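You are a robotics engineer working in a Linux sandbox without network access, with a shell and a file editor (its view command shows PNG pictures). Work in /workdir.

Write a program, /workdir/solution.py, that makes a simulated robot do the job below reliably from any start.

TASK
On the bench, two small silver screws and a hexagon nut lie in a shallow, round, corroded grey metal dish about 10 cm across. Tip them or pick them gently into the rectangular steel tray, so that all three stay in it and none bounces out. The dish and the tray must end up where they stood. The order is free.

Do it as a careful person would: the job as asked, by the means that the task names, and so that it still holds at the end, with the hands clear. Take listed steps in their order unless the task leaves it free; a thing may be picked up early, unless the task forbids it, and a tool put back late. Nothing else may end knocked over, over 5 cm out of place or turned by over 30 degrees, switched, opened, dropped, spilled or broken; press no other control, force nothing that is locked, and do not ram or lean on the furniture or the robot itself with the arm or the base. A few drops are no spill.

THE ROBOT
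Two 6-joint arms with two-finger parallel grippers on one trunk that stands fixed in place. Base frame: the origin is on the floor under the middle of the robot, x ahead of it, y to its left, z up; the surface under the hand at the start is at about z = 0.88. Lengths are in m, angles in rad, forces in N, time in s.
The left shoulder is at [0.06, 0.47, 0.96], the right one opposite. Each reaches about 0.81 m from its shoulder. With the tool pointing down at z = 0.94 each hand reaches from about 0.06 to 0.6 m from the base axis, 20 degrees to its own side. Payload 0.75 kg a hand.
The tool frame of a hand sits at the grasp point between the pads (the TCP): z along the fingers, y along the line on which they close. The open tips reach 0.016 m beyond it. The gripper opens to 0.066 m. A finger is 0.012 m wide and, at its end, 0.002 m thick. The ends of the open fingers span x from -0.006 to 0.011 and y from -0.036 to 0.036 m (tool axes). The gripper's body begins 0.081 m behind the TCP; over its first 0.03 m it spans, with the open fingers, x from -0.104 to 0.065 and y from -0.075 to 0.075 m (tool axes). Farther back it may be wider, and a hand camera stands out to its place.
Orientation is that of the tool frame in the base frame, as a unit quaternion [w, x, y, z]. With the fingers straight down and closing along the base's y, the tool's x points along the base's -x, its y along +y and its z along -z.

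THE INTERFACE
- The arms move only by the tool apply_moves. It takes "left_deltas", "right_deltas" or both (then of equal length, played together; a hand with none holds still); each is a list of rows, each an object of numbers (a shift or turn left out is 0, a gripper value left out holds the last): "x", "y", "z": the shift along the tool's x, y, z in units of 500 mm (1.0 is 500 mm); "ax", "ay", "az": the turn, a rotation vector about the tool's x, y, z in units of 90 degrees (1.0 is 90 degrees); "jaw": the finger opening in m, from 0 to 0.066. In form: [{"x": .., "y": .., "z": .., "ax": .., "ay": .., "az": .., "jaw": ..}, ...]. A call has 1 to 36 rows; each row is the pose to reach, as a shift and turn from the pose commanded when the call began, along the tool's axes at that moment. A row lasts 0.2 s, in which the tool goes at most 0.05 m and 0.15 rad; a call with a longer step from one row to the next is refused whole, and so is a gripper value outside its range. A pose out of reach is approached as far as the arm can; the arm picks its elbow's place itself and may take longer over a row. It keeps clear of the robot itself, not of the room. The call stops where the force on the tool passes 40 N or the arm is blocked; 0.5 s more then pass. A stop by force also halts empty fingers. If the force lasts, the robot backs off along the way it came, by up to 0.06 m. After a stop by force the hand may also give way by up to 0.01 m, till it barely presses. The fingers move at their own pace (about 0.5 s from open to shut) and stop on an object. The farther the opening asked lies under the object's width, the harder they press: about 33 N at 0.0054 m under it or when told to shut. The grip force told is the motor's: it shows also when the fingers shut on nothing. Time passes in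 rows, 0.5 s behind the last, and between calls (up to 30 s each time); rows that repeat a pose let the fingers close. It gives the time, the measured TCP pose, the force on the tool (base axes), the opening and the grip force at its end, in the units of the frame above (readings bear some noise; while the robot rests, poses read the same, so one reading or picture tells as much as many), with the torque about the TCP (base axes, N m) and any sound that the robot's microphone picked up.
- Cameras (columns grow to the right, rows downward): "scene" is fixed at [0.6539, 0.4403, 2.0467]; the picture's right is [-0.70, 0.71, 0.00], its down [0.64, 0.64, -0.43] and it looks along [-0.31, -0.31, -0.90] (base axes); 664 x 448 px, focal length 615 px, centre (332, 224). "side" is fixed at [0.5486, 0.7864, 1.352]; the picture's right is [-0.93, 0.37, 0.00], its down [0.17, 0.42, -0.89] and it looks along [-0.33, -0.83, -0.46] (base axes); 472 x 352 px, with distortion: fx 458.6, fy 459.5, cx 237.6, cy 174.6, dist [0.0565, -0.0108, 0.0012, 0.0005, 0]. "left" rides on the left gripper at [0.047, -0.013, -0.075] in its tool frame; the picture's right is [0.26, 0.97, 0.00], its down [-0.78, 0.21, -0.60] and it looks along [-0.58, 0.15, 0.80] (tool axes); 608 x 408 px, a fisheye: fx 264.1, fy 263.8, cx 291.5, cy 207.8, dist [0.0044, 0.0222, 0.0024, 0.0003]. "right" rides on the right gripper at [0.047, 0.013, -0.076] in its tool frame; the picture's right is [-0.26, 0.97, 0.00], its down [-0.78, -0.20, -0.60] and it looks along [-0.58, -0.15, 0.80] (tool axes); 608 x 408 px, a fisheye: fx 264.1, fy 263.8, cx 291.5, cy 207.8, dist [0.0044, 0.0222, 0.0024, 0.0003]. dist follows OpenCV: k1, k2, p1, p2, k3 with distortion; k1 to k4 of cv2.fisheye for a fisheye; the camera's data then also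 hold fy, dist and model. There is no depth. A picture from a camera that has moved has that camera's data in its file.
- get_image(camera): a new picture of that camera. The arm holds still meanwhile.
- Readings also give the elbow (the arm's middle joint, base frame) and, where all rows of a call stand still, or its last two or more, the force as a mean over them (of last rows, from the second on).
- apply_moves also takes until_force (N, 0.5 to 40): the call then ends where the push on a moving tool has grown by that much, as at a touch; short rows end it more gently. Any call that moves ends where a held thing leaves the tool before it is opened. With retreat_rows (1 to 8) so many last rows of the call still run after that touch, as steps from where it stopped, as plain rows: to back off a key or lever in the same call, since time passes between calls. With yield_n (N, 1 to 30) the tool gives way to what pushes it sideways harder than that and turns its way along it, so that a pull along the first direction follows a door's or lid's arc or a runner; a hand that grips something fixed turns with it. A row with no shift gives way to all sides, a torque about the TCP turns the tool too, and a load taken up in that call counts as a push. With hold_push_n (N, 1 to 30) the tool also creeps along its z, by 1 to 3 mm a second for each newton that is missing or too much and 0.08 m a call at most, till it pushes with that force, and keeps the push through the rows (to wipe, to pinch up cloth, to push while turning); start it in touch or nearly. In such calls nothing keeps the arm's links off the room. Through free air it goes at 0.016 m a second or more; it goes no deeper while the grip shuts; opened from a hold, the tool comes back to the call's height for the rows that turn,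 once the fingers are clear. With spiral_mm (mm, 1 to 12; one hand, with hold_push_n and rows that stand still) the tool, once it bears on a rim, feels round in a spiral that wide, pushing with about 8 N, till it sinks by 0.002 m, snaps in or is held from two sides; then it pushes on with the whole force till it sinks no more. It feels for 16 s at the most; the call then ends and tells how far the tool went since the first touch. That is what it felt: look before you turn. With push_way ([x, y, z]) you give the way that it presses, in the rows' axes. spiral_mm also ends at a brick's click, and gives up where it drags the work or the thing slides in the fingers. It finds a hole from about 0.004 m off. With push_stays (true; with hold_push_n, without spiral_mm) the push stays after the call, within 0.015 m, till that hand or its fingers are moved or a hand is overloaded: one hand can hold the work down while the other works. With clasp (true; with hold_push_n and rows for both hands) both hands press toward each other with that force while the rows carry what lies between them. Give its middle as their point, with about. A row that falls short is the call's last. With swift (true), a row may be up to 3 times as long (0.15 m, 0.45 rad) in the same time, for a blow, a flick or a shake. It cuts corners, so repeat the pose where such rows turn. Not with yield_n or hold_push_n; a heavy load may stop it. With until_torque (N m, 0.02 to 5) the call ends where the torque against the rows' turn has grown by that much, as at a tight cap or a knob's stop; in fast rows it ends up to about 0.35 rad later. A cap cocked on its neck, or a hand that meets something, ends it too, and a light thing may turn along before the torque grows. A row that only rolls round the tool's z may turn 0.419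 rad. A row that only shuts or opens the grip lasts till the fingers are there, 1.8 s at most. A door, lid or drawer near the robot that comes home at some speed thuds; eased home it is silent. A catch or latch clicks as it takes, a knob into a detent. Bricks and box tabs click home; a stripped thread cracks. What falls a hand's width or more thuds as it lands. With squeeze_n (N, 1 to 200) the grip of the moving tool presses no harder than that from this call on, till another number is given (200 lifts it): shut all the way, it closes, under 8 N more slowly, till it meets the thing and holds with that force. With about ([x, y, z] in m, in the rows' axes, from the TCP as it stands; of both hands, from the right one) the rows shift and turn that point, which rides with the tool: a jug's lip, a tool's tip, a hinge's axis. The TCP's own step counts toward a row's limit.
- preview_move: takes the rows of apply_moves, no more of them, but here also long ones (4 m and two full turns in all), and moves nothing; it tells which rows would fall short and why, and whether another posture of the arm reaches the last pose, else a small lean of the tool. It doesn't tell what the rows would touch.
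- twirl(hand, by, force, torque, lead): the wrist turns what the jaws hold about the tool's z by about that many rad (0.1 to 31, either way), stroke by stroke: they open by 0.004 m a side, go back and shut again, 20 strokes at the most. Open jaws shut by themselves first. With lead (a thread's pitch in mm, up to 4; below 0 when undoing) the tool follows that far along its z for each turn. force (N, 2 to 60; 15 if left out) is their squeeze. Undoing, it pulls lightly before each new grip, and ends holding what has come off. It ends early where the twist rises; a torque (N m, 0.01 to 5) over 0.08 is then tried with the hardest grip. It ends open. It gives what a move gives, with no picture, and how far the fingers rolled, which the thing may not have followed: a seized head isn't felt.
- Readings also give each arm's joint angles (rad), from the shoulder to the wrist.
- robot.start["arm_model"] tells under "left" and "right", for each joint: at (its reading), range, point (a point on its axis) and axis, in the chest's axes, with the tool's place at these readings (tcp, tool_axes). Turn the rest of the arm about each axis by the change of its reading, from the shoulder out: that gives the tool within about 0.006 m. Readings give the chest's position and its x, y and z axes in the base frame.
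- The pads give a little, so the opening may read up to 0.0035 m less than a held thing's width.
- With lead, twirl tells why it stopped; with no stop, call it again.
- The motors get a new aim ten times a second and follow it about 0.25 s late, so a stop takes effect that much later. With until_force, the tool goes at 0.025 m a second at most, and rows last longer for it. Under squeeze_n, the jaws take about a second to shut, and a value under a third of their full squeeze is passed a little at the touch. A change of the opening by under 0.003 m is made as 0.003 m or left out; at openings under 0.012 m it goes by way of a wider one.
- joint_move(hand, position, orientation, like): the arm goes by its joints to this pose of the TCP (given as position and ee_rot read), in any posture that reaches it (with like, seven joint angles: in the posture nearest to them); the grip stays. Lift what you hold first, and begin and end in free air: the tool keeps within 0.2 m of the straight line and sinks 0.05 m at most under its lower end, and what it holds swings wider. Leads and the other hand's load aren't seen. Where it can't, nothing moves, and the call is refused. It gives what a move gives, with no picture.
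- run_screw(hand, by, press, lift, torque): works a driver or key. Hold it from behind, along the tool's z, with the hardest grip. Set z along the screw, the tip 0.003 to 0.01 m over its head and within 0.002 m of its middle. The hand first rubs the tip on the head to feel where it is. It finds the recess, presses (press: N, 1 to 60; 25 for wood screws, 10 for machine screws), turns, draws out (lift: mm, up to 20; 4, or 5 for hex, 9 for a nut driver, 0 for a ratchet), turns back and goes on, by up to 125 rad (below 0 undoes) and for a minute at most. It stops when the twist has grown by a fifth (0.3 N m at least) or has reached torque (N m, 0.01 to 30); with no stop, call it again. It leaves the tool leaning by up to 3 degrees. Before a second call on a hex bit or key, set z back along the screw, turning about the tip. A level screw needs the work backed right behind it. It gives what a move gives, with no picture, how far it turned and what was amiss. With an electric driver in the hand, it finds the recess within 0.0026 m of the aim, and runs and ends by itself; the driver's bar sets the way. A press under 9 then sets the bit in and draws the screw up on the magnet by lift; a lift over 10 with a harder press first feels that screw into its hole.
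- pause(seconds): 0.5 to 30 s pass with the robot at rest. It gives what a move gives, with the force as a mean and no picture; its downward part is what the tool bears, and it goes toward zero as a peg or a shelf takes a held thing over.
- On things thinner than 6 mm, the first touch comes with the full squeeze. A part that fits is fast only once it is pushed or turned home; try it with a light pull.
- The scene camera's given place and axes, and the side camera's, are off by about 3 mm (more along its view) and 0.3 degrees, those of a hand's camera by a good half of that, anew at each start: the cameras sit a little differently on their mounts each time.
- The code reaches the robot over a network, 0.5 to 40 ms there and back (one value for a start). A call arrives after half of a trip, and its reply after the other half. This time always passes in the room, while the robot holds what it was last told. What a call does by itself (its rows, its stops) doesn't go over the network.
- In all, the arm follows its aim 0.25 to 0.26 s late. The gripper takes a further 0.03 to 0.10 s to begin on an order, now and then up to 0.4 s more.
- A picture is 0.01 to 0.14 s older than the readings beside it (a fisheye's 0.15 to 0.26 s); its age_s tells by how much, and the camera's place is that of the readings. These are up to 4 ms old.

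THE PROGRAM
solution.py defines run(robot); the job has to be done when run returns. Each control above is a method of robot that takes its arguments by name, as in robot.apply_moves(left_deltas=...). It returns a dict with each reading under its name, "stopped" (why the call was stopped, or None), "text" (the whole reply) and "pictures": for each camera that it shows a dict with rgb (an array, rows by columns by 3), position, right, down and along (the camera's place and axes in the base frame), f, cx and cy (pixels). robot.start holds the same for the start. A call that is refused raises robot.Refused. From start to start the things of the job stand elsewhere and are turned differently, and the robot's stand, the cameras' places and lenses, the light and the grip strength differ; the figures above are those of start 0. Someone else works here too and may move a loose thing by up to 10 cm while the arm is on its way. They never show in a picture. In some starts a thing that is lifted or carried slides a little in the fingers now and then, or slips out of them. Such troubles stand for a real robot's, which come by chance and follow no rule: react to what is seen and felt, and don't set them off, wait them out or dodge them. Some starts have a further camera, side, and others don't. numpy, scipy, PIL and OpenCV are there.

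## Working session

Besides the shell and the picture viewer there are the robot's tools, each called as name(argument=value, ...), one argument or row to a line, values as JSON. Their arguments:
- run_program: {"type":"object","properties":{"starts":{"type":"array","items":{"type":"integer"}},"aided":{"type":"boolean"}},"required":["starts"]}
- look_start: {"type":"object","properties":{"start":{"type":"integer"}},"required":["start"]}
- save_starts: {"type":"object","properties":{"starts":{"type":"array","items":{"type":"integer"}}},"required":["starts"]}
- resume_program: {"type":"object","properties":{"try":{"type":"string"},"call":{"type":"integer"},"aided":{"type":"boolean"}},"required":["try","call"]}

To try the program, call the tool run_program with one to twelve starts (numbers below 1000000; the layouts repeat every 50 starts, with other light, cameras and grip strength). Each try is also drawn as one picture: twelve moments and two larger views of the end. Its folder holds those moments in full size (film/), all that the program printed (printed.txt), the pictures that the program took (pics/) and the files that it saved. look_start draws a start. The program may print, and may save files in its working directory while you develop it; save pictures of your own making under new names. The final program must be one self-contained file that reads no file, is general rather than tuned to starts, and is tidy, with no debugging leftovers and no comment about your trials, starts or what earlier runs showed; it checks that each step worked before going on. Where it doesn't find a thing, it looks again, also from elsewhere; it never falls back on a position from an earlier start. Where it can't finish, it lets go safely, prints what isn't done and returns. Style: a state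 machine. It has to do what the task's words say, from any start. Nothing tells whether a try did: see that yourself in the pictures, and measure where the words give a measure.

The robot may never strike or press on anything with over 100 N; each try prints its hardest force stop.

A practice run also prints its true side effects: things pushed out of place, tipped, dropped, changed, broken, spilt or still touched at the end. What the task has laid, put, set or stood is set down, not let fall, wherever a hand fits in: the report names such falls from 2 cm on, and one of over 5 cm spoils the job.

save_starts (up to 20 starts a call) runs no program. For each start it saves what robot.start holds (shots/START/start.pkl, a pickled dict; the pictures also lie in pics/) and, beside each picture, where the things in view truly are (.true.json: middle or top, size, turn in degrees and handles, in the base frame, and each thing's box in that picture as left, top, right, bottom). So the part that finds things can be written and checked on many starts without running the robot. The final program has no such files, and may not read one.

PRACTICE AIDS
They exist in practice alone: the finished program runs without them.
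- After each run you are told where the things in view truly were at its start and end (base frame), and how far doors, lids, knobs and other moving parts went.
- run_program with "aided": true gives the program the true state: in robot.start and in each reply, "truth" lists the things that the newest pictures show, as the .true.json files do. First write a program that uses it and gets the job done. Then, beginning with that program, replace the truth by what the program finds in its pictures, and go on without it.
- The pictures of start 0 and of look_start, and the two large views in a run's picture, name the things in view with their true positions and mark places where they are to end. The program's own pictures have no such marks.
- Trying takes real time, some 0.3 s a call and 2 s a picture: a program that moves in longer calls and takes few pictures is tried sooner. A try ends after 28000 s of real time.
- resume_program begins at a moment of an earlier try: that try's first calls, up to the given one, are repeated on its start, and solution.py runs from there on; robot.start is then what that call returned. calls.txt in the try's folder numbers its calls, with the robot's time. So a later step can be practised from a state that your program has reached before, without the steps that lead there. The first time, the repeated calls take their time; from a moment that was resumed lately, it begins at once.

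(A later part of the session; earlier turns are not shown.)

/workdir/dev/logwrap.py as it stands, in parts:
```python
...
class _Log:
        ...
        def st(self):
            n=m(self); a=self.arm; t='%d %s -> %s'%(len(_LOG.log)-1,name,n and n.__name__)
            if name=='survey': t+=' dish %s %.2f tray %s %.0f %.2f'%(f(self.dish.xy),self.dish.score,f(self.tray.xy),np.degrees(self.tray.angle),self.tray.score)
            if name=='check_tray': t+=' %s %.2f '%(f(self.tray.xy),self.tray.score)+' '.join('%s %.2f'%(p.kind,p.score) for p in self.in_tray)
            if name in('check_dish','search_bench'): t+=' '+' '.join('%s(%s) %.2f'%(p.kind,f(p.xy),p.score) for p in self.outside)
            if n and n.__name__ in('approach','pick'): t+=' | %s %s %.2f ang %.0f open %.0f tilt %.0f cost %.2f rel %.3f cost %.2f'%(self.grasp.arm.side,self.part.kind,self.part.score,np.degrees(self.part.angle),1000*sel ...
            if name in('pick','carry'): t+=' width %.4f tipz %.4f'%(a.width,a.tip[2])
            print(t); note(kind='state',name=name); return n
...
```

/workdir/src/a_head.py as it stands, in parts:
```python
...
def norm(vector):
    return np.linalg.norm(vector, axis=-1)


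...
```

run_program(
  starts=[104,105,106,107,108,109,110,111,112,113,114,115],
  aided=true,
)

```text
start 104: the program ran to its end; ended at 295 s after 148 calls; force stops 0; side effects: none; picture: runs/011_start104/film.png
truly, at the start (base frame, m): loose screw middle [0.437, -0.003, 0.896], turned -90.0 degrees; steel parts tray middle [0.392, 0.184, 0.891], turned -43.0 degrees; loose screw middle [0.418, -0.057, 0.896], turned 129.0 degrees; large nut middle [0.455, -0.04, 0.896], turned -90.0 degrees; corroded end plate middle [0.43, -0.03, 0.886], turned -90.0 degrees; fitted regulator middle [0.591, 0.25, 1.022], turned -90.0 degrees; regulator screw middle [0.601, 0.226, 1.009], turned -90.0 degrees; shaft nut middle [0.615, 0.03, 1.026], turned -70.0 degrees; ribbed pulley middle [0.615, 0.03, 1.017], turned -70.0 degrees; clean alternator middle [0.62, 0.25, 0.956], turned -90.0 degrees; pulley-up alternator middle [0.615, 0.03, 0.956], turned -70.0 degrees; bright rotor middle [0.613, -0.11, 0.929], turned -90.0 degrees; upper right drawer middle [0.391, -0.198, 0.736], slid to 0.0 (shut 0.0, open 0.32); upper middle drawer middle [0.391, 0.327, 0.736], slid to 0.0 (shut 0.0, open 0.32); rusty rotor middle [0.613, -0.23, 0.929], turned -90.0 degrees
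truly, at the end (base frame, m): loose screw middle [0.362, 0.209, 0.888], turned -62.0 degrees; steel parts tray middle [0.39, 0.184, 0.891], turned -43.0 degrees; loose screw middle [0.418, 0.158, 0.888], turned 135.0 degrees; large nut middle [0.391, 0.182, 0.888], turned -26.0 degrees; black screwdriver middle [0.414, 0.694, 0.892], turned -35.0 degrees; T-handle wrench middle [0.389, 0.837, 0.887], turned -90.0 degrees; cross-peen hammer middle [0.31, 0.865, 0.894], turned -102.0 degrees; vice handle middle [0.66, -0.616, 0.942], turned to 2160.0 degrees (shut 0.0, open 6480.0); vice jaw middle [0.66, -0.528, 0.958], slid to 0.03 (shut 0.0, open 0.09)
truly, parts that move: upper right drawer slides from 0 (shut) to 320 (open) mm: 0 at the start, 0 to 0 on the way, 0 at the end; upper middle drawer slides from 0 (shut) to 320 (open) mm: 0 at the start, 0 to 0 on the way, 0 at the end; vice handle turns from 0 (shut) to 6480 (open) degrees: 2160 at the start, 2160 to 2160 on the way, 2160 at the end; vice jaw slides from 0 (shut) to 90 (open) mm: 30 at the start, 30 to 30 on the way, 30 at the end; lower right drawer slides from 0 (shut) to 320 (open) mm: 0 at the start, 0 to 0 on the way, 0 at the end; lower middle drawer slides from 0 (shut) to 320 (open) mm: 0 at the start, 0 to 0 on the way, 0 at the end
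The mode is drop 0
The drop at [0.418 0.063 0.92 ]
The nut slipped out of the fingers.
The drop at [ 0.421 -0.007  0.922]
The screw slipped out of the fingers.
Done: both screws and the nut lie in the tray.

start 105: the program ran to its end; ended at 143 s after 75 calls; force stops 0; side effects: none; picture: runs/011_start105/film.png
truly, at the start (base frame, m): loose screw middle [0.437, -0.003, 0.896], turned -90.0 degrees; steel parts tray middle [0.413, 0.275, 0.891], turned -8.0 degrees; loose screw middle [0.418, -0.057, 0.896], turned 129.0 degrees; large nut middle [0.455, -0.04, 0.896], turned -90.0 degrees; corroded end plate middle [0.43, -0.03, 0.886], turned -90.0 degrees; fitted regulator middle [0.591, 0.25, 1.022], turned -90.0 degrees; regulator screw middle [0.601, 0.226, 1.009], turned -90.0 degrees; clean alternator middle [0.62, 0.25, 0.956], turned -90.0 degrees; shaft nut middle [0.615, 0.03, 1.026], turned -70.0 degrees; ribbed pulley middle [0.615, 0.03, 1.017], turned -70.0 degrees; pulley-up alternator middle [0.615, 0.03, 0.956], turned -70.0 degrees; upper right drawer middle [0.391, -0.198, 0.736], slid to 0.0 (shut 0.0, open 0.32); bright rotor middle [0.613, -0.11, 0.929], turned -90.0 degrees; upper middle drawer middle [0.391, 0.327, 0.736], slid to 0.0 (shut 0.0, open 0.32); rusty rotor middle [0.613, -0.23, 0.929], turned -90.0 degrees
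truly, at the end (base frame, m): loose screw middle [0.414, 0.277, 0.888], turned -51.0 degrees; steel parts tray middle [0.412, 0.276, 0.891], turned -8.0 degrees; loose screw middle [0.376, 0.282, 0.888], turned -176.0 degrees; large nut middle [0.451, 0.272, 0.888], turned -42.0 degrees; black screwdriver middle [0.414, 0.694, 0.892], turned -35.0 degrees; sealed white parts bag middle [0.508, 0.663, 0.904]; T-handle wrench middle [0.389, 0.837, 0.887], turned -90.0 degrees; cross-peen hammer middle [0.31, 0.865, 0.894], turned -102.0 degrees; red case latch middle [0.582, 0.824, 0.909], turned to 0.0 degrees (shut 0.0, open 80.0); flat clear wrapper middle [0.544, 0.862, 0.881], its own corners [[0.511, 0.929, 0.881], [0.494, 0.806, 0.88], [0.578, 0.794, 0.881], [0.595, 0.917, 0.881]], 100% lying open; vice handle middle [0.66, -0.616, 0.942], turned to 2160.0 degrees (shut 0.0, open 6480.0)
truly, parts that move: upper right drawer slides from 0 (shut) to 320 (open) mm: 0 at the start, 0 to 0 on the way, 0 at the end; upper middle drawer slides from 0 (shut) to 320 (open) mm: 0 at the start, 0 to 0 on the way, 0 at the end; vice handle turns from 0 (shut) to 6480 (open) degrees: 2160 at the start, 2160 to 2160 on the way, 2160 at the end; vice jaw slides from 0 (shut) to 90 (open) mm: 30 at the start, 30 to 30 on the way, 30 at the end; red case latch turns from 0 (shut) to 80 (open) degrees: 0 at the start, 0 to 0 on the way, 0 at the end; lower middle drawer slides from 0 (shut) to 320 (open) mm: 0 at the start, 0 to 0 on the way, 0 at the end; lower right drawer slides from 0 (shut) to 320 (open) mm: 0 at the start, 0 to 0 on the way, 0 at the end
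The mode is dish 1
The dish belief shifted [-0.027 -0.095]
Done: both screws and the nut lie in the tray.

start 106: the program ran to its end; ended at 938 s after 465 calls; force stops 1, the hardest at 40 N; side effects: none; picture: runs/011_start106/film.png
truly, at the start (base frame, m): loose screw middle [0.487, -0.003, 0.896], turned -90.0 degrees; steel parts tray middle [0.501, 0.21, 0.891], turned 0.0 degrees; loose screw middle [0.468, -0.057, 0.896], turned 129.0 degrees; large nut middle [0.505, -0.04, 0.896], turned -90.0 degrees; corroded end plate middle [0.48, -0.03, 0.886], turned -90.0 degrees; fitted regulator middle [0.641, 0.25, 1.022], turned -90.0 degrees; shaft nut middle [0.665, 0.03, 1.026], turned -70.0 degrees; ribbed pulley middle [0.665, 0.03, 1.017], turned -70.0 degrees; pulley-up alternator middle [0.665, 0.03, 0.956], turned -70.0 degrees; upper right drawer middle [0.441, -0.198, 0.736], slid to 0.0 (shut 0.0, open 0.32); clean alternator middle [0.67, 0.25, 0.956], turned -90.0 degrees; upper middle drawer middle [0.441, 0.327, 0.736], slid to 0.0 (shut 0.0, open 0.32); bright rotor middle [0.663, -0.11, 0.929], turned -90.0 degrees
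truly, at the end (base frame, m): loose screw middle [0.454, 0.212, 0.888], turned 79.0 degrees; steel parts tray middle [0.5, 0.21, 0.891], turned 0.0 degrees; loose screw middle [0.499, 0.211, 0.888], turned -38.0 degrees; large nut middle [0.503, -0.039, 0.896], turned -91.0 degrees; black screwdriver middle [0.464, 0.694, 0.892], turned -35.0 degrees; T-handle wrench middle [0.439, 0.837, 0.887], turned -90.0 degrees; sealed white parts bag middle [0.558, 0.663, 0.904]; cross-peen hammer middle [0.36, 0.865, 0.894], turned -102.0 degrees
truly, parts that move: upper right drawer slides from 0 (shut) to 320 (open) mm: 0 at the start, 0 to 0 on the way, 0 at the end; upper middle drawer slides from 0 (shut) to 320 (open) mm: 0 at the start, 0 to 0 on the way, 0 at the end; lower right drawer slides from 0 (shut) to 320 (open) mm: 0 at the start, 0 to 0 on the way, 0 at the end; vice jaw slides from 0 (shut) to 90 (open) mm: 30 at the start, 30 to 30 on the way, 30 at the end; lower middle drawer slides from 0 (shut) to 320 (open) mm: 0 at the start, 0 to 0 on the way, 0 at the end
The mode is relay 1
STOP 14 pause stopped (right hand): the force on the tool passed its limit at 40 N (the readings are from after the stop); the commanded pose is now the measured one
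STOP 55 apply_moves stopped in row 5 (right hand): the held thing left the tool; the commanded pose is now the measured one
The screw slipped out of the fingers.
set_down: something lies under the fingers
STOP 222 apply_moves stopped in row 6 (left hand): the held thing left the tool; the commanded pose is now the measured one
The screw slipped out of the fingers.
search_bench: a part is missing, and not to be

start 107: the program ran to its end; ended at 267 s after 131 calls; force stops 0; side effects: none; picture: runs/011_start107/film.png
truly, at the start (base frame, m): loose screw middle [0.487, -0.003, 0.896], turned -90.0 degrees; steel parts tray middle [0.426, 0.27, 0.891], turned 135.0 degrees; loose screw middle [0.468, -0.057, 0.896], turned 129.0 degrees; large nut middle [0.505, -0.04, 0.896], turned -90.0 degrees; corroded end plate middle [0.48, -0.03, 0.886], turned -90.0 degrees; fitted regulator middle [0.641, 0.25, 1.022], turned -90.0 degrees; regulator screw middle [0.651, 0.226, 1.009], turned -90.0 degrees; clean alternator middle [0.67, 0.25, 0.956], turned -90.0 degrees; upper middle drawer middle [0.441, 0.327, 0.736], slid to 0.0 (shut 0.0, open 0.32); shaft nut middle [0.665, 0.03, 1.026], turned -70.0 degrees; ribbed pulley middle [0.665, 0.03, 1.017], turned -70.0 degrees; pulley-up alternator middle [0.665, 0.03, 0.956], turned -70.0 degrees; upper right drawer middle [0.441, -0.198, 0.736], slid to 0.0 (shut 0.0, open 0.32); bright rotor middle [0.663, -0.11, 0.929], turned -90.0 degrees; rusty rotor middle [0.663, -0.23, 0.929], turned -90.0 degrees
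truly, at the end (base frame, m): loose screw middle [0.415, 0.23, 0.895], turned -28.0 degrees; steel parts tray middle [0.426, 0.27, 0.891], turned 135.0 degrees; loose screw middle [0.399, 0.296, 0.888], turned -33.0 degrees; large nut middle [0.452, 0.243, 0.888], turned -46.0 degrees; black screwdriver middle [0.464, 0.694, 0.892], turned -35.0 degrees; T-handle wrench middle [0.439, 0.837, 0.887], turned -90.0 degrees; cross-peen hammer middle [0.36, 0.865, 0.894], turned -102.0 degrees
truly, parts that move: upper middle drawer slides from 0 (shut) to 320 (open) mm: 0 at the start, 0 to 0 on the way, 0 at the end; upper right drawer slides from 0 (shut) to 320 (open) mm: 0 at the start, 0 to 0 on the way, 0 at the end; lower middle drawer slides from 0 (shut) to 320 (open) mm: 0 at the start, 0 to 0 on the way, 0 at the end; lower right drawer slides from 0 (shut) to 320 (open) mm: 0 at the start, 0 to 0 on the way, 0 at the end
The mode is drop 1
STOP 39 apply_moves stopped in row 5 (left hand): the held thing left the tool; the commanded pose is now the measured one
The screw slipped out of the fingers.
The drop at [0.433 0.193 0.921]
The screw slipped out of the fingers.
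The drop at [0.415 0.224 0.919]
The screw slipped out of the fingers.
Done: both screws and the nut lie in the tray.

start 108: the program ran to its end; ended at 243 s after 122 calls; force stops 0; side effects: none; picture: runs/011_start108/film.png
truly, at the start (base frame, m): loose screw middle [0.487, 0.047, 0.896], turned -90.0 degrees; steel parts tray middle [0.467, 0.184, 0.891], turned 91.0 degrees; loose screw middle [0.468, -0.007, 0.896], turned 129.0 degrees; large nut middle [0.505, 0.01, 0.896], turned -90.0 degrees; corroded end plate middle [0.48, 0.02, 0.886], turned -90.0 degrees; fitted regulator middle [0.641, 0.3, 1.022], turned -90.0 degrees; upper right drawer middle [0.441, -0.148, 0.736], slid to 0.0 (shut 0.0, open 0.32); regulator screw middle [0.651, 0.323, 1.009], turned -90.0 degrees; shaft nut middle [0.665, 0.08, 1.026], turned -70.0 degrees; ribbed pulley middle [0.665, 0.08, 1.017], turned -70.0 degrees; bright rotor middle [0.663, -0.06, 0.929], turned -90.0 degrees; pulley-up alternator middle [0.665, 0.08, 0.956], turned -70.0 degrees; clean alternator middle [0.67, 0.3, 0.956], turned -90.0 degrees; rusty rotor middle [0.663, -0.18, 0.929], turned -90.0 degrees; upper middle drawer middle [0.441, 0.377, 0.736], slid to 0.0 (shut 0.0, open 0.32)
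truly, at the end (base frame, m): loose screw middle [0.466, 0.22, 0.888], turned -89.0 degrees; steel parts tray middle [0.467, 0.184, 0.891], turned 91.0 degrees; loose screw middle [0.467, 0.184, 0.888], turned 163.0 degrees; large nut middle [0.468, 0.145, 0.888], turned -98.0 degrees
truly, parts that move: upper right drawer slides from 0 (shut) to 320 (open) mm: 0 at the start, 0 to 0 on the way, 0 at the end; upper middle drawer slides from 0 (shut) to 320 (open) mm: 0 at the start, 0 to 0 on the way, 0 at the end; lower right drawer slides from 0 (shut) to 320 (open) mm: 0 at the start, 0 to 0 on the way, 0 at the end; lower middle drawer slides from 0 (shut) to 320 (open) mm: 0 at the start, 0 to 0 on the way, 0 at the end
The mode is tray 2
The tray belief shifted [-0.033  0.093]
Done: both screws and the nut lie in the tray.

start 109: the program ran to its end; ended at 235 s after 114 calls; force stops 0; side effects: none; picture: runs/011_start109/film.png
truly, at the start (base frame, m): loose screw middle [0.487, -0.053, 0.896], turned -90.0 degrees; steel parts tray middle [0.475, 0.123, 0.891], turned 6.0 degrees; loose screw middle [0.468, -0.107, 0.896], turned 129.0 degrees; large nut middle [0.505, -0.09, 0.896], turned -90.0 degrees; corroded end plate middle [0.48, -0.08, 0.886], turned -90.0 degrees; shaft nut middle [0.665, -0.02, 1.026], turned -70.0 degrees; ribbed pulley middle [0.665, -0.02, 1.017], turned -70.0 degrees; upper right drawer middle [0.441, -0.248, 0.736], slid to 0.0 (shut 0.0, open 0.32); fitted regulator middle [0.641, 0.2, 1.022], turned -90.0 degrees; bright rotor middle [0.663, -0.16, 0.929], turned -90.0 degrees; pulley-up alternator middle [0.665, -0.02, 0.956], turned -70.0 degrees; regulator screw middle [0.651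, 0.223, 1.009], turned -90.0 degrees; rusty rotor middle [0.663, -0.28, 0.929], turned -90.0 degrees; upper middle drawer middle [0.441, 0.277, 0.736], slid to 0.0 (shut 0.0, open 0.32); clean alternator middle [0.67, 0.2, 0.956], turned -90.0 degrees
truly, at the end (base frame, m): loose screw middle [0.449, 0.092, 0.888], turned -24.0 degrees; steel parts tray middle [0.475, 0.123, 0.891], turned 6.0 degrees; loose screw middle [0.474, 0.125, 0.888], turned 156.0 degrees; large nut middle [0.51, 0.129, 0.888], turned -67.0 degrees
truly, parts that move: upper right drawer slides from 0 (shut) to 320 (open) mm: 0 at the start, 0 to 0 on the way, 0 at the end; upper middle drawer slides from 0 (shut) to 320 (open) mm: 0 at the start, 0 to 0 on the way, 0 at the end; lower right drawer slides from 0 (shut) to 320 (open) mm: 0 at the start, 0 to 0 on the way, 0 at the end; lower middle drawer slides from 0 (shut) to 320 (open) mm: 0 at the start, 0 to 0 on the way, 0 at the end
The mode is drop 1
The drop at [0.483 0.071 0.919]
The screw slipped out of the fingers.
The drop at [0.454 0.091 0.92 ]
The screw slipped out of the fingers.
Done: both screws and the nut lie in the tray.

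start 110: the program ran to its end; ended at 480 s after 231 calls; force stops 0; side effects: none; picture: runs/011_start110/film.png
truly, at the start (base frame, m): loose screw middle [0.437, -0.003, 0.896], turned -90.0 degrees; steel parts tray middle [0.404, 0.194, 0.891], turned -125.0 degrees; loose screw middle [0.418, -0.057, 0.896], turned 129.0 degrees; large nut middle [0.455, -0.04, 0.896], turned -90.0 degrees; corroded end plate middle [0.43, -0.03, 0.886], turned -90.0 degrees; fitted regulator middle [0.591, 0.25, 1.022], turned -90.0 degrees; shaft nut middle [0.615, 0.03, 1.026], turned -70.0 degrees; ribbed pulley middle [0.615, 0.03, 1.017], turned -70.0 degrees; clean alternator middle [0.62, 0.25, 0.956], turned -90.0 degrees; pulley-up alternator middle [0.615, 0.03, 0.956], turned -70.0 degrees; bright rotor middle [0.613, -0.11, 0.929], turned -90.0 degrees; upper right drawer middle [0.391, -0.198, 0.736], slid to 0.0 (shut 0.0, open 0.32); upper middle drawer middle [0.391, 0.327, 0.736], slid to 0.0 (shut 0.0, open 0.32); rusty rotor middle [0.613, -0.23, 0.929], turned -90.0 degrees
truly, at the end (base frame, m): loose screw middle [0.381, 0.165, 0.888], turned -73.0 degrees; steel parts tray middle [0.405, 0.195, 0.891], turned -125.0 degrees; loose screw middle [0.405, 0.192, 0.888], turned 159.0 degrees; large nut middle [0.423, 0.225, 0.888], turned -28.0 degrees; black screwdriver middle [0.414, 0.694, 0.892], turned -35.0 degrees; T-handle wrench middle [0.389, 0.837, 0.887], turned -90.0 degrees; sealed white parts bag middle [0.508, 0.663, 0.904]; cross-peen hammer middle [0.31, 0.865, 0.894], turned -102.0 degrees; red case latch middle [0.582, 0.824, 0.909], turned to 0.0 degrees (shut 0.0, open 80.0); vice handle middle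 [0.66, -0.616, 0.942], turned to 2160.0 degrees (shut 0.0, open 6480.0); vice jaw middle [0.66, -0.528, 0.958], slid to 0.03 (shut 0.0, open 0.09)
truly, parts that move: upper right drawer slides from 0 (shut) to 320 (open) mm: 0 at the start, 0 to 0 on the way, 0 at the end; upper middle drawer slides from 0 (shut) to 320 (open) mm: 0 at the start, 0 to 0 on the way, 0 at the end; vice handle turns from 0 (shut) to 6480 (open) degrees: 2160 at the start, 2160 to 2160 on the way, 2160 at the end; vice jaw slides from 0 (shut) to 90 (open) mm: 30 at the start, 30 to 30 on the way, 30 at the end; red case latch turns from 0 (shut) to 80 (open) degrees: 0 at the start, 0 to 0 on the way, 0 at the end; lower right drawer slides from 0 (shut) to 320 (open) mm: 0 at the start, 0 to 0 on the way, 0 at the end; lower middle drawer slides from 0 (shut) to 320 (open) mm: 0 at the start, 0 to 0 on the way, 0 at the end
The mode is drop 0
The drop at [0.432 0.083 0.919]
The nut slipped out of the fingers.
STOP 72 apply_moves stopped in row 4 (left hand): the held thing left the tool; the commanded pose is now the measured one
The drop at [0.435 0.057 0.919]
The screw slipped out of the fingers.
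pick: something lies under the fingers
pick: something lies under the fingers
Done: both screws and the nut lie in the tray.

start 111: the program ran to its end; ended at 147 s after 80 calls; force stops 0; side effects: none; picture: runs/011_start111/film.png
truly, at the start (base frame, m): loose screw middle [0.487, -0.003, 0.896], turned -90.0 degrees; steel parts tray middle [0.367, 0.138, 0.891], turned -39.0 degrees; loose screw middle [0.468, -0.057, 0.896], turned 129.0 degrees; large nut middle [0.505, -0.04, 0.896], turned -90.0 degrees; corroded end plate middle [0.48, -0.03, 0.886], turned -90.0 degrees; fitted regulator middle [0.641, 0.25, 1.022], turned -90.0 degrees; shaft nut middle [0.665, 0.03, 1.026], turned -70.0 degrees; ribbed pulley middle [0.665, 0.03, 1.017], turned -70.0 degrees; regulator screw middle [0.651, 0.273, 1.009], turned -90.0 degrees; upper right drawer middle [0.441, -0.198, 0.736], slid to 0.0 (shut 0.0, open 0.32); pulley-up alternator middle [0.665, 0.03, 0.956], turned -70.0 degrees; bright rotor middle [0.663, -0.11, 0.929], turned -90.0 degrees
truly, at the end (base frame, m): loose screw middle [0.391, 0.084, 0.888], turned 83.0 degrees; steel parts tray middle [0.368, 0.137, 0.891], turned -39.0 degrees; loose screw middle [0.406, 0.118, 0.888], turned 152.0 degrees; large nut middle [0.339, 0.159, 0.888], turned -63.0 degrees
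truly, parts that move: upper right drawer slides from 0 (shut) to 320 (open) mm: 0 at the start, 0 to 0 on the way, 0 at the end; upper middle drawer slides from 0 (shut) to 320 (open) mm: 0 at the start, 0 to 0 on the way, 0 at the end; lower right drawer slides from 0 (shut) to 320 (open) mm: 0 at the start, 0 to 0 on the way, 0 at the end; lower middle drawer slides from 0 (shut) to 320 (open) mm: 0 at the start, 0 to 0 on the way, 0 at the end
The mode is blind 1
STOP 70 apply_moves stopped in row 9 (left hand): the held thing left the tool; the commanded pose is now the measured one
The screw slipped out of the fingers.
Done: both screws and the nut lie in the tray.

start 112: the program ran to its end; ended at 958 s after 434 calls; force stops 0; side effects: none; picture: runs/011_start112/film.png
truly, at the start (base frame, m): loose screw middle [0.487, 0.047, 0.896], turned -90.0 degrees; steel parts tray middle [0.421, 0.252, 0.891], turned -157.0 degrees; loose screw middle [0.468, -0.007, 0.896], turned 129.0 degrees; large nut middle [0.505, 0.01, 0.896], turned -90.0 degrees; corroded end plate middle [0.48, 0.02, 0.886], turned -90.0 degrees; fitted regulator middle [0.641, 0.3, 1.022], turned -90.0 degrees; regulator screw middle [0.651, 0.276, 1.009], turned -90.0 degrees; regulator screw middle [0.651, 0.323, 1.009], turned -90.0 degrees; shaft nut middle [0.665, 0.08, 1.026], turned -70.0 degrees; upper right drawer middle [0.441, -0.148, 0.736], slid to 0.0 (shut 0.0, open 0.32); ribbed pulley middle [0.665, 0.08, 1.017], turned -70.0 degrees; pulley-up alternator middle [0.665, 0.08, 0.956], turned -70.0 degrees; clean alternator middle [0.67, 0.3, 0.956], turned -90.0 degrees; bright rotor middle [0.663, -0.06, 0.929], turned -90.0 degrees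; rusty rotor middle [0.663, -0.18, 0.929], turned -90.0 degrees; upper middle drawer middle [0.441, 0.377, 0.736], slid to 0.0 (shut 0.0, open 0.32)
truly, at the end (base frame, m): loose screw middle [0.387, 0.239, 0.888], turned 157.0 degrees; steel parts tray middle [0.419, 0.249, 0.891], turned -157.0 degrees; loose screw middle [0.454, 0.264, 0.888], turned 176.0 degrees; large nut middle [0.418, 0.251, 0.895], turned 147.0 degrees; black screwdriver middle [0.463, 0.744, 0.892], turned -35.0 degrees; sealed white parts bag middle [0.558, 0.713, 0.904]; T-handle wrench middle [0.439, 0.887, 0.887], turned -90.0 degrees
truly, parts that move: upper right drawer slides from 0 (shut) to 320 (open) mm: 0 at the start, 0 to 0 on the way, 0 at the end; upper middle drawer slides from 0 (shut) to 320 (open) mm: 0 at the start, 0 to 0 on the way, 0 at the end; lower right drawer slides from 0 (shut) to 320 (open) mm: 0 at the start, 0 to 0 on the way, 0 at the end; lower middle drawer slides from 0 (shut) to 320 (open) mm: 0 at the start, 0 to 0 on the way, 0 at the end
The mode is drop 0
The drop at [0.483 0.104 0.918]
The nut slipped out of the fingers.
STOP 70 apply_moves stopped in row 5 (left hand): the held thing left the tool; the commanded pose is now the measured one
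The screw slipped out of the fingers.
The drop at [0.482 0.096 0.923]
The screw slipped out of the fingers.
STOP 172 apply_moves stopped in row 6 (left hand): the held thing left the tool; the commanded pose is now the measured one
The screw slipped out of the fingers.
search_bench: a part is missing, and not to be seen on the bench
search_bench: a part is missing, and not to be seen on

start 113: the program ran to its end; ended at 305 s after 152 calls; force stops 0; side effects: none; picture: runs/011_start113/film.png
truly, at the start (base frame, m): loose screw middle [0.437, -0.003, 0.896], turned -90.0 degrees; steel parts tray middle [0.393, 0.2, 0.891], turned -41.0 degrees; loose screw middle [0.418, -0.057, 0.896], turned 129.0 degrees; large nut middle [0.455, -0.04, 0.896], turned -90.0 degrees; corroded end plate middle [0.43, -0.03, 0.886], turned -90.0 degrees; shaft nut middle [0.615, 0.03, 1.026], turned -70.0 degrees; ribbed pulley middle [0.615, 0.03, 1.017], turned -70.0 degrees; fitted regulator middle [0.591, 0.25, 1.022], turned -90.0 degrees; regulator screw middle [0.601, 0.226, 1.009], turned -90.0 degrees; pulley-up alternator middle [0.615, 0.03, 0.956], turned -70.0 degrees; bright rotor middle [0.613, -0.11, 0.929], turned -90.0 degrees; upper right drawer middle [0.391, -0.198, 0.736], slid to 0.0 (shut 0.0, open 0.32); rusty rotor middle [0.613, -0.23, 0.929], turned -90.0 degrees; clean alternator middle [0.62, 0.25, 0.956], turned -90.0 degrees; upper middle drawer middle [0.391, 0.327, 0.736], slid to 0.0 (shut 0.0, open 0.32)
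truly, at the end (base frame, m): loose screw middle [0.422, 0.176, 0.888], turned -61.0 degrees; steel parts tray middle [0.393, 0.2, 0.891], turned -41.0 degrees; loose screw middle [0.393, 0.202, 0.888], turned 158.0 degrees; large nut middle [0.365, 0.224, 0.888], turned -32.0 degrees; black screwdriver middle [0.414, 0.694, 0.892], turned -35.0 degrees; T-handle wrench middle [0.389, 0.837, 0.887], turned -90.0 degrees; sealed white parts bag middle [0.508, 0.663, 0.904]; cross-peen hammer middle [0.31, 0.865, 0.894], turned -102.0 degrees; flat clear wrapper middle [0.544, 0.862, 0.881], its own corners [[0.511, 0.929, 0.881], [0.494, 0.806, 0.88], [0.578, 0.794, 0.881], [0.595, 0.917, 0.881]], 100% lying open
truly, parts that move: upper right drawer slides from 0 (shut) to 320 (open) mm: 0 at the start, 0 to 0 on the way, 0 at the end; upper middle drawer slides from 0 (shut) to 320 (open) mm: 0 at the start, 0 to 0 on the way, 0 at the end; lower right drawer slides from 0 (shut) to 320 (open) mm: 0 at the start, 0 to 0 on the way, 0 at the end; lower middle drawer slides from 0 (shut) to 320 (open) mm: 0 at the start, 0 to 0 on the way, 0 at the end
The mode is drop 1
The drop at [0.423 0.035 0.919]
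The screw slipped out of the fingers.
The drop at [0.429 0.065 0.92 ]
The screw slipped out of the fingers.
Done: both screws and the nut lie in the tray.

start 114: the program ran to its end; ended at 145 s after 76 calls; force stops 0; side effects: none; picture: runs/011_start114/film.png
truly, at the start (base frame, m): loose screw middle [0.487, -0.003, 0.896], turned -90.0 degrees; steel parts tray middle [0.391, 0.214, 0.891], turned 134.0 degrees; loose screw middle [0.468, -0.057, 0.896], turned 129.0 degrees; large nut middle [0.505, -0.04, 0.896], turned -90.0 degrees; corroded end plate middle [0.48, -0.03, 0.886], turned -90.0 degrees; fitted regulator middle [0.641, 0.25, 1.022], turned -90.0 degrees; regulator screw middle [0.651, 0.226, 1.009], turned -90.0 degrees; regulator screw middle [0.651, 0.273, 1.009], turned -90.0 degrees; clean alternator middle [0.67, 0.25, 0.956], turned -90.0 degrees; vice handle middle [0.71, -0.615, 0.942], turned to 2160.0 degrees (shut 0.0, open 6480.0); upper middle drawer middle [0.441, 0.327, 0.736], slid to 0.0 (shut 0.0, open 0.32); shaft nut middle [0.665, 0.03, 1.026], turned -70.0 degrees; ribbed pulley middle [0.665, 0.03, 1.017], turned -70.0 degrees; pulley-up alternator middle [0.665, 0.03, 0.956], turned -70.0 degrees; vice jaw middle [0.71, -0.528, 0.958], slid to 0.03 (shut 0.0, open 0.09)
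truly, at the end (base frame, m): loose screw middle [0.392, 0.215, 0.888], turned -61.0 degrees; steel parts tray middle [0.39, 0.214, 0.891], turned 134.0 degrees; loose screw middle [0.418, 0.188, 0.888], turned 158.0 degrees; large nut middle [0.366, 0.24, 0.888], turned -53.0 degrees
truly, parts that move: vice handle turns from 0 (shut) to 6480 (open) degrees: 2160 at the start, 2160 to 2160 on the way, 2160 at the end; upper middle drawer slides from 0 (shut) to 320 (open) mm: 0 at the start, 0 to 0 on the way, 0 at the end; vice jaw slides from 0 (shut) to 90 (open) mm: 30 at the start, 30 to 30 on the way, 30 at the end; upper right drawer slides from 0 (shut) to 320 (open) mm: 0 at the start, 0 to 0 on the way, 0 at the end; lower middle drawer slides from 0 (shut) to 320 (open) mm: 0 at the start, 0 to 0 on the way, 0 at the end; lower right drawer slides from 0 (shut) to 320 (open) mm: 0 at the start, 0 to 0 on the way, 0 at the end
The mode is dish 1
The dish belief shifted [-0.079 -0.038]
Done: both screws and the nut lie in the tray.

start 115: the program ran to its end; ended at 141 s after 76 calls; force stops 0; side effects: none; picture: runs/011_start115/film.png
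truly, at the start (base frame, m): loose screw middle [0.487, -0.053, 0.896], turned -90.0 degrees; steel parts tray middle [0.449, 0.112, 0.891], turned 25.0 degrees; loose screw middle [0.468, -0.107, 0.896], turned 129.0 degrees; large nut middle [0.505, -0.09, 0.896], turned -90.0 degrees; corroded end plate middle [0.48, -0.08, 0.886], turned -90.0 degrees; fitted regulator middle [0.641, 0.2, 1.022], turned -90.0 degrees; regulator screw middle [0.651, 0.176, 1.009], turned -90.0 degrees; upper right drawer middle [0.441, -0.248, 0.736], slid to 0.0 (shut 0.0, open 0.32); regulator screw middle [0.651, 0.223, 1.009], turned -90.0 degrees; shaft nut middle [0.665, -0.02, 1.026], turned -70.0 degrees; ribbed pulley middle [0.665, -0.02, 1.017], turned -70.0 degrees; pulley-up alternator middle [0.665, -0.02, 0.956], turned -70.0 degrees; bright rotor middle [0.663, -0.16, 0.929], turned -90.0 degrees; upper middle drawer middle [0.441, 0.277, 0.736], slid to 0.0 (shut 0.0, open 0.32); clean alternator middle [0.67, 0.2, 0.956], turned -90.0 degrees
truly, at the end (base frame, m): loose screw middle [0.415, 0.101, 0.888], turned -63.0 degrees; steel parts tray middle [0.449, 0.112, 0.891], turned 25.0 degrees; loose screw middle [0.449, 0.115, 0.888], turned 172.0 degrees; large nut middle [0.483, 0.129, 0.888], turned -84.0 degrees; sealed white parts bag middle [0.558, 0.613, 0.904]
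truly, parts that move: upper right drawer slides from 0 (shut) to 320 (open) mm: 0 at the start, 0 to 0 on the way, 0 at the end; upper middle drawer slides from 0 (shut) to 320 (open) mm: 0 at the start, 0 to 0 on the way, 0 at the end; lower middle drawer slides from 0 (shut) to 320 (open) mm: 0 at the start, 0 to 0 on the way, 0 at the end; lower right drawer slides from 0 (shut) to 320 (open) mm: 0 at the start, 0 to 0 on the way, 0 at the end
The mode is dish 0
The dish belief shifted [0.    0.056]
Done: both screws and the nut lie in the tray.
```

```bash
cd /workdir && cat > dev/slides.py <<'E'
import pickle,sys,numpy as np
from scipy.spatial.transform import Rotation as R
np.set_printoptions(precision=1,suppress=True,linewidth=170,sign=' ',floatmode='fixed')
def rel(o,side,kind):
    p=np.array(o[side+'_position']); A=R.from_quat(np.roll(o[side+'_ee_rot'],-1)).as_matrix()
    c=[t for t in o.get('truth',[]) if t['name'] in('loose screw','large nut') and np.linalg.norm(np.array(t['centre'])-p)<.035]
    if not c: return None,None
    t=min(c,key=lambda t:np.linalg.norm(np.array(t['centre'])-p-A[:,2]*.012)); return t['name'][-5:],1000*A.T@(np.array(t['centre'])-p)
for run in sys.argv[1:]:
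    log=pickle.load(open(run+'/log.pkl','rb'))
    for i,o in enumerate(log):
        if o.get('call',('',{}))[1].get('squeeze_n'):
            side='left' if 'left_deltas' in o['call'][1] else 'right'
            if o[side+'_gripper_width']<.002: print(run[-3:],i,'EMPTY'); continue
            k,r0=rel(o,side,0); g=[n for n in log[i-2].get('notes',[]) if n['kind']=='glide']
            s='%s %3d %s w%.1f F%.0f tipz %.1f'%(run[-3:],i,k,1000*o[side+'_gripper_width'],o[side+'_finger_force'],1000*((g[0]['place']+g[0]['axes']@[.0088,0,.0157])[2]-.892) if g else np.nan)
            for j in (i+1,i+2):
                _,r=rel(log[j],side,k); st=log[j].get('stopped')
                s+=' | %s w%.1f'%(r-r0 if r is not None and r0 is not None else '-',1000*log[j][side+'_gripper_width'])+(' STOP'+st[14:17] if st else '')
            print(s)
E
python dev/slides.py runs/011* runs/009_start70 runs/010_start83 runs/007_start56 runs/009_start7[1246]
```

```text
104  19 e nut w21.1 F12 tipz -0.7 | [ 0.1  0.4  0.2] w21.1 | [-3.3 -0.0  0.2] w21.1
104  43 screw w21.8 F11 tipz -0.0 | [ 0.8  0.3  0.2] w21.8 | [-2.0  1.9  0.4] w21.8
104  70 screw w21.4 F11 tipz 0.5 | [-0.1  0.9 -0.2] w21.4 | [-1.8  0.8  0.4] w21.4
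104  94 screw w21.8 F10 tipz -0.1 | [ 0.4  0.4 -0.1] w21.8 | [ 4.7 -4.2  2.4] w21.4
104 133 e nut w20.7 F12 tipz -11.8 | [ 0.9  1.0  1.0] w20.7 | [-1.5  4.3  1.6] w20.7
105  18 e nut w20.7 F12 tipz 1.2 | [ 0.3 -1.2 -0.2] w20.7 | [ 1.2  0.6  3.4] w20.7
105  39 screw w21.7 F11 tipz 1.2 | [ 0.2 -1.1 -0.8] w21.7 | [ 2.8  0.0  3.6] w21.7
105  60 screw w21.6 F11 tipz 0.7 | [ 0.0 -0.6  0.3] w21.6 | [ 1.2  0.2  3.0] w21.6
106  54 screw w8.4 F19 tipz 0.4 | [ 7.7 -1.6 10.0] w0.0 STOP 5  | [ 7.4 -1.6  9.8] w0.0
106  77 screw w8.7 F18 tipz 1.2 | [ 0.8  0.7 -0.2] w8.7 | [-0.3  1.6 -2.6] w8.7
106 112 screw w8.7 F22 tipz 0.7 | [ 0.4  0.6  0.2] w8.7 | [-0.6  2.6 -2.0] w8.7
106 158 EMPTY
106 182 screw w21.8 F10 tipz -11.2 | [-0.3  0.3  0.1] w21.8 | [-0.2  0.3 -0.3] w21.6
106 221 screw w21.8 F10 tipz -11.1 | - w0.0 STOP 6  | - w0.0
106 256 screw w8.7 F17 tipz -11.1 | [-0.2  0.4  0.0] w8.7 | [-3.5  2.2 -0.0] w8.7
107  17 e nut w20.8 F9 tipz 0.6 | [ 0.4  1.0 -0.7] w20.8 | [-1.8 -0.4 -2.7] w20.8
107  38 screw w21.6 F10 tipz 0.9 | - w0.0 STOP 5  | - w0.0
107  56 screw w21.8 F9 tipz 0.2 | [ 0.2  1.0 -0.2] w21.8 | [-0.1 -0.2 -0.7] w21.8
107  80 screw w21.8 F9 tipz 0.8 | [ 0.6  0.4  0.6] w21.8 | [-1.6  0.3 -2.2] w21.6
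107 119 screw w8.6 F21 tipz -11.7 | [-0.5  1.4  0.1] w8.6 | [ 1.4  3.5  2.3] w8.6
108  17 e nut w20.7 F10 tipz 1.3 | [-0.5 -0.3 -0.4] w20.7 | [ 0.4 -2.0 -5.4] w20.7
108  53 e nut w21.1 F10 tipz 2.1 | [ 0.1  0.5 -0.3] w21.1 | [-0.9  2.5  0.4] w21.1
108  80 screw w21.8 F9 tipz 1.0 | [-0.6 -0.5  0.2] w21.8 | [ 0.7 -1.7 -4.0] w21.5
108 107 screw w21.8 F10 tipz 1.1 | [-0.3 -0.2 -0.1] w21.8 | [ 2.3  2.0 -1.6] w21.8
109  17 e nut w21.2 F11 tipz 1.5 | [-0.2  0.8  0.9] w21.2 | [ 0.8  0.4 -0.6] w21.2
109  39 screw w22.0 F11 tipz 1.6 | [-0.5 -0.7  0.2] w22.0 | [-0.1 -0.9  0.0] w22.0
109  63 screw w21.8 F11 tipz 1.4 | [-0.5  0.5  0.6] w21.8 | [ 0.4  0.6 -0.3] w21.8
109 102 screw w21.8 F10 tipz -10.5 | [-0.2 -0.4 -0.2] w21.8 | [-0.7 -3.3 -2.4] w21.8
110  19 e nut w20.9 F10 tipz 2.3 | [-1.2  0.6  0.6] w20.9 | [-1.2 -0.9 -3.6] w20.9
110  43 screw w21.5 F10 tipz 1.1 | [-0.3  0.6 -0.2] w21.5 | [-1.5  0.2 -3.3] w21.5
110  70 screw w22.0 F10 tipz -0.5 | [-0.2  0.8 -0.1] w21.5 | - w0.0 STOP 4 
110 107 e nut w20.9 F10 tipz -11.0 | [-1.0  0.6 -0.2] w20.9 | [-2.4  0.2 -3.7] w20.9
110 216 screw w22.0 F10 tipz -11.7 | [-0.4  1.0 -0.0] w22.0 | [ 2.4  1.8  0.3] w22.0
111  24 e nut w20.7 F10 tipz 0.7 | [-0.2  0.4 -0.3] w20.7 | [-1.1  1.7  1.5] w20.7
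111  45 screw w3.4 F13 tipz 0.4 | [ 0.6  0.3  0.1] w3.5 | [-1.2  1.3  0.4] w3.4
111  68 screw w21.8 F13 tipz 0.5 | [-0.4  0.0  0.6] w21.8 | - w0.8 STOP 9 
112  18 e nut w20.7 F10 tipz 0.4 | [ 0.4  0.5  1.1] w20.7 | [-1.6  0.6  2.8] w20.7
112  42 screw w21.7 F10 tipz 0.6 | [ 0.5  0.5 -0.4] w21.7 | [-3.0  1.3  2.9] w21.5
112  69 screw w21.9 F10 tipz -0.3 | - w3.9 STOP 5  | - w0.0
112  92 screw w21.7 F10 tipz -0.5 | [ 1.0  0.2  0.4] w21.7 | [ 0.5  1.0  1.1] w21.7
112 131 e nut w7.5 F25 tipz -11.8 | [ 0.4 -0.4 -0.2] w7.5 | [ 3.3 -4.4  0.2] w7.5
112 170 screw w3.5 F12 tipz -11.0 | [-0.2  0.2  0.8] w3.5 | - w0.0 STOP 6 
112 206 screw w21.9 F10 tipz -12.6 | [ 0.5  0.5 -0.1] w21.9 | [-8.4  7.0  1.0] w21.9
113  17 e nut w20.9 F11 tipz 0.4 | [-0.3 -0.9 -0.2] w20.9 | [ 0.7 -1.3 -1.4] w20.9
113  38 screw w21.7 F11 tipz 1.7 | [-0.6 -1.1 -0.2] w21.7 | [-0.7 -0.1 -0.5] w21.7
113  62 screw w21.5 F11 tipz 1.5 | [-0.3 -0.2 -0.3] w21.5 | [ 0.8 -0.5 -1.0] w21.5
113 101 screw w21.7 F10 tipz -10.9 | [-0.3 -0.5 -0.2] w21.7 | [ 0.0 -0.3 -0.1] w21.7
113 137 screw w21.5 F11 tipz -10.7 | [ 0.2  0.3 -0.1] w21.5 | [-0.4  0.9 -0.9] w21.5
114  18 e nut w20.9 F10 tipz 1.1 | [-0.2 -0.3  0.2] w20.9 | [ 0.7  1.8  4.0] w20.9
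114  39 screw w21.6 F10 tipz 1.8 | [ 0.2 -0.8  0.4] w21.6 | [-0.8  1.8  3.6] w21.6
114  61 screw w21.8 F10 tipz 1.0 | [-1.0  0.3 -0.0] w21.8 | [-0.6  2.5  3.4] w21.8
115  18 e nut w20.8 F10 tipz 0.7 | [ 0.6 -0.4 -0.5] w20.8 | [ 1.7  0.4  1.0] w20.8
115  39 screw w21.7 F10 tipz 1.8 | [-0.4 -1.6 -0.3] w21.7 | [ 5.3 -4.3  2.5] w21.6
115  61 screw w21.6 F10 tipz 1.4 | [ 0.6  0.2 -0.4] w21.6 | [ 2.5 -1.0  0.9] w21.6
t70  17 e nut w21.0 F11 tipz 1.3 | [-0.2 -0.4 -1.1] w21.0 | [ 3.1 -1.3  3.2] w21.0
t70  38 screw w21.6 F11 tipz 1.2 | [ 0.9 -0.9 -1.0] w21.6 | - w0.0 STOP 5 
t70  60 screw w21.6 F12 tipz 0.5 | [-0.4 -1.2 -0.4] w21.6 | [ 1.8 -0.8  1.0] w21.6
t70  84 screw w21.8 F11 tipz 0.7 | [-0.3 -1.4  0.5] w21.8 | [ 2.4 -1.9  2.4] w21.6
t83  14 e nut w20.7 F12 tipz 0.6 | [ 0.1  0.5 -0.4] w20.7 | [ 2.3 -2.3  0.4] w20.7
t83  28 screw w21.6 F10 tipz 0.3 | [-0.5  0.4  0.2] w21.6 | - w0.0 STOP 8 
t83  43 screw w21.6 F10 tipz 1.0 | [-0.6  0.2 -0.2] w21.6 | [-0.4 -0.5 -0.1] w21.6
t56  23 e nut w21.1 F10 tipz 11.8 | [-0.1  0.7  0.3] w21.1 | [-0.4  0.5  0.0] w21.1
t56  52 screw w21.6 F11 tipz 0.2 | [ 0.0  0.7  0.5] w21.6 | [-0.0  0.5  0.2] w21.6
t56  81 screw w21.8 F10 tipz 1.2 | [ 0.2  0.0  0.4] w21.8 | [ 0.2 -0.1  0.0] w21.8
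t71  17 e nut w20.9 F10 tipz 0.6 | [-0.7  0.3 -0.3] w20.9 | [-1.3 -0.3 -5.8] w20.9
t71  38 screw w21.6 F10 tipz 0.7 | [ 0.1  0.2 -0.6] w21.6 | [ 0.3  1.3 -3.9] w21.6
t71  59 screw w21.6 F10 tipz 1.6 | [ 0.4  0.0  0.4] w21.6 | [ 2.0  3.1 -1.7] w21.6
t72  17 e nut w20.8 F12 tipz 1.0 | [-0.1 -0.9 -0.2] w20.8 | [ 1.4 -0.0  3.0] w20.8
t72  40 screw w21.6 F12 tipz 1.3 | [-0.9 -1.4  0.1] w21.6 | [ 0.9 -1.0  1.2] w21.6
t72  61 screw w21.6 F12 tipz 1.4 | [-0.7 -0.4  0.0] w21.6 | [ 2.6  0.3  4.6] w21.6
t74  17 e nut w20.9 F10 tipz 1.5 | [-0.7 -0.5 -0.3] w20.9 | [-0.7 -5.9 -4.0] w20.9
t74  39 screw w21.9 F10 tipz 0.9 | [ 0.1 -0.2  0.6] w21.9 | [ 0.7  3.9 -0.5] w21.9
t74  60 screw w21.9 F10 tipz 1.1 | [-0.1 -0.3  0.8] w21.9 | [ 0.2 -1.4 -0.9] w21.6
t76  17 e nut w21.0 F10 tipz -0.1 | [-0.5 -0.0 -0.7] w21.0 | [-0.3  1.8  0.4] w21.0
t76  38 screw w21.8 F10 tipz 0.8 | [ 0.3  0.2 -0.1] w21.8 | [-0.6 -0.0 -0.1] w21.8
t76  59 screw w21.6 F10 tipz 1.9 | [ 0.3 -0.4 -0.3] w21.6 | [-0.6 -0.8 -0.4] w21.6
```

```bash
cd /workdir && sed -n '/^107 \|^11[0-9] /,$p' runs/011_start110/out.txt | cut -c1-200 | head -60; echo; head -50 runs/011_start106/out.txt | cut -c1-200
```

```text
111 carry -> set_down width 0.0209 tipz 0.9243
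   lowered in 2 calls [1.  1.4 2.7]
115 set_down -> check_tray
124 check_tray -> check_dish 405 194 1.00 nut 0.82 screw 0.93
133 check_dish -> search_bench 
139 search_bench -> approach screw(428 27) 0.79 | left screw 0.79 ang 202 open 34 tilt 30 cost 1.84 rel 0.884 cost 0.89
142 approach -> pick | left screw 0.79 ang 202 open 34 tilt 30 cost 1.84 rel 0.884 cost 0.89
pick: something lies under the fingers
149 survey -> check_tray dish 435 -33 0.95 tray 406 196 55 0.97
159 check_tray -> check_dish 406 196 0.97 nut 0.83 screw 0.95
168 check_dish -> search_bench 
174 search_bench -> approach screw(427 26) 0.96 | left screw 0.96 ang 202 open 34 tilt 30 cost 1.27 rel 0.884 cost 0.89
177 approach -> pick | left screw 0.96 ang 204 open 34 tilt 30 cost 1.45 rel 0.884 cost 0.89
pick: something lies under the fingers
184 survey -> check_tray dish 438 -38 0.95 tray 406 196 55 0.97
194 check_tray -> check_dish 406 196 0.97 nut 0.84 screw 0.94
203 check_dish -> search_bench 
209 search_bench -> approach screw(427 26) 0.96 | left screw 0.96 ang 206 open 34 tilt 30 cost 0.67 rel 0.884 cost 0.89
212 approach -> pick | left screw 0.94 ang 204 open 34 tilt 30 cost 0.68 rel 0.884 cost 0.89
   lowered in 2 calls [0.4 0.4 0.3]
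217 pick -> carry width 0.0220 tipz 0.9225
220 carry -> set_down width 0.0220 tipz 0.9187
   lowered in 2 calls [-0.3  0.8  1.3]
224 set_down -> check_tray
227 check_tray -> check_dish 406 196 0.97 nut 0.79 screw 0.94 screw 0.93
230 check_dish -> None 
Done: both screws and the nut lie in the tray.

The mode is relay 1
3 survey -> check_tray dish 480 -27 0.95 tray 501 214 0 1.00
7 check_tray -> check_dish 501 214 1.00 
10 check_dish -> approach nut(504 -38) 0.76 screw(487 1) 0.88 screw(468 -55) 0.87 | right nut 0.76 ang 0 open 34 tilt 30 cost 0.12 rel 0.880 cost 0.24
STOP 14 pause stopped (right hand): the force on the tool passed its limit at 40 N (the readings are from after the stop); the commanded pose is now the measured one
18 approach -> check_dish
22 check_dish -> approach nut(505 -38) 0.70 screw(468 -54) 0.95 screw(488 1) 0.95 | right nut 0.70 ang 0 open 34 tilt 30 cost 0.12 rel 0.880 cost 0.23
25 approach -> check_dish
29 check_dish -> approach nut(505 -38) 0.70 screw(468 -54) 0.94 screw(488 1) 0.93 | right nut 0.70 ang 0 open 34 tilt 30 cost 0.12 rel 0.880 cost 0.23
32 approach -> check_dish
36 check_dish -> approach nut(505 -38) 0.68 screw(469 -54) 0.95 screw(488 1) 0.95 | right nut 0.68 ang 0 open 34 tilt 30 cost 0.12 rel 0.880 cost 0.23
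39 approach -> check_dish
43 check_dish -> approach nut(505 -38) 0.69 screw(468 -54) 0.96 screw(488 1) 0.95 | right screw 0.96 ang 22 open 24 tilt 30 cost 0.21 rel 0.880 cost 0.23
46 approach -> pick | right screw 0.91 ang 22 open 24 tilt 30 cost 0.21 rel 0.880 cost 0.23
   lowered in 6 calls [ 1.1 -0.1  0.4]
STOP 55 apply_moves stopped in row 5 (right hand): the held thing left the tool; the commanded pose is now the measured one
The screw slipped out of the fingers.
62 check_tray -> check_dish 501 214 1.00 
65 check_dish -> approach nut(502 -36) 0.77 screw(486 2) 0.88 screw(466 -61) 0.71 | right screw 0.88 ang 20 open 24 tilt 30 cost 0.25 rel 0.880 cost 0.24
73 approach -> pick | right screw 0.93 ang 18 open 24 tilt 30 cost 0.26 rel 0.880 cost 0.24
   lowered in 2 calls [0.1 0.5 1.2]
78 pick -> carry width 0.0087 tipz 0.9185
81 carry -> set_down width 0.0087 tipz 0.9241
   lowered in 2 calls [-0.   0.2  3. ]
85 set_down -> check_tray
97 check_tray -> check_dish 501 214 1.00 
100 check_dish -> approach nut(503 -36) 0.75 screw(466 -59) 0.73 | right screw 0.73 ang 24 open 24 tilt 30 cost 0.19 rel 0.880 cost 0.24
108 approach -> pick | right screw 0.95 ang 30 open 24 tilt 30 cost 0.13 rel 0.880 cost 0.24
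   lowered in 2 calls [-1.1  1.   0.7]
113 pick -> carry width 0.0087 tipz 0.9187
116 carry -> set_down width 0.0087 tipz 0.9235
set_down: something lies under the fingers
126 survey -> check_tray dish 480 -24 0.94 tray 501 214 0 1.00
136 check_tray -> check_dish 501 214 1.00 
145 check_dish -> search_bench nut(503 -37) 0.77
151 search_bench -> approach screw(444 72) 0.86 | left screw 0.86 ang 60 open 34 tilt 30 cost 0.14 rel 0.884 cost 0.16
154 approach -> pick | left screw 0.89 ang 74 open 34 tilt 30 cost 0.26 rel 0.884 cost 0.16
   lowered in 2 calls [-0.2  0.   0.1]
159 pick -> check_dish width 0.0339 tipz 0.8806
169 check_dish -> search_bench nut(503 -36) 0.80
175 search_bench -> approach screw(438 80) 0.92 screw(439 66) 0.78 | left screw 0.92 ang 36 open 34 tilt 30 cost 1.05 rel 0.884 cost 0.16
178 approach -> pick | left screw 0.96 ang 38 open 34 tilt 30 cost 1.08 rel 0.884 cost 0.16
   lowered in 2 calls [ 0.  -1.   0.8]
183 pick -> carry width 0.0218 tipz 0.9199
186 carry -> set_down width 0.0216 tipz 0.9212
   lowered in 2 calls [ 0.3 -0.5  1.4]
190 set_down -> check_tray
199 check_tray -> check_dish 501 214 1.00 screw 0.94
208 check_dish -> search_bench nut(503 -37) 0.78
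214 search_bench -> approach screw(442 68) 0.83 | left screw 0.83 ang 54 open 34 tilt 30 cost 0.09 rel 0.884 cost 0.23
```

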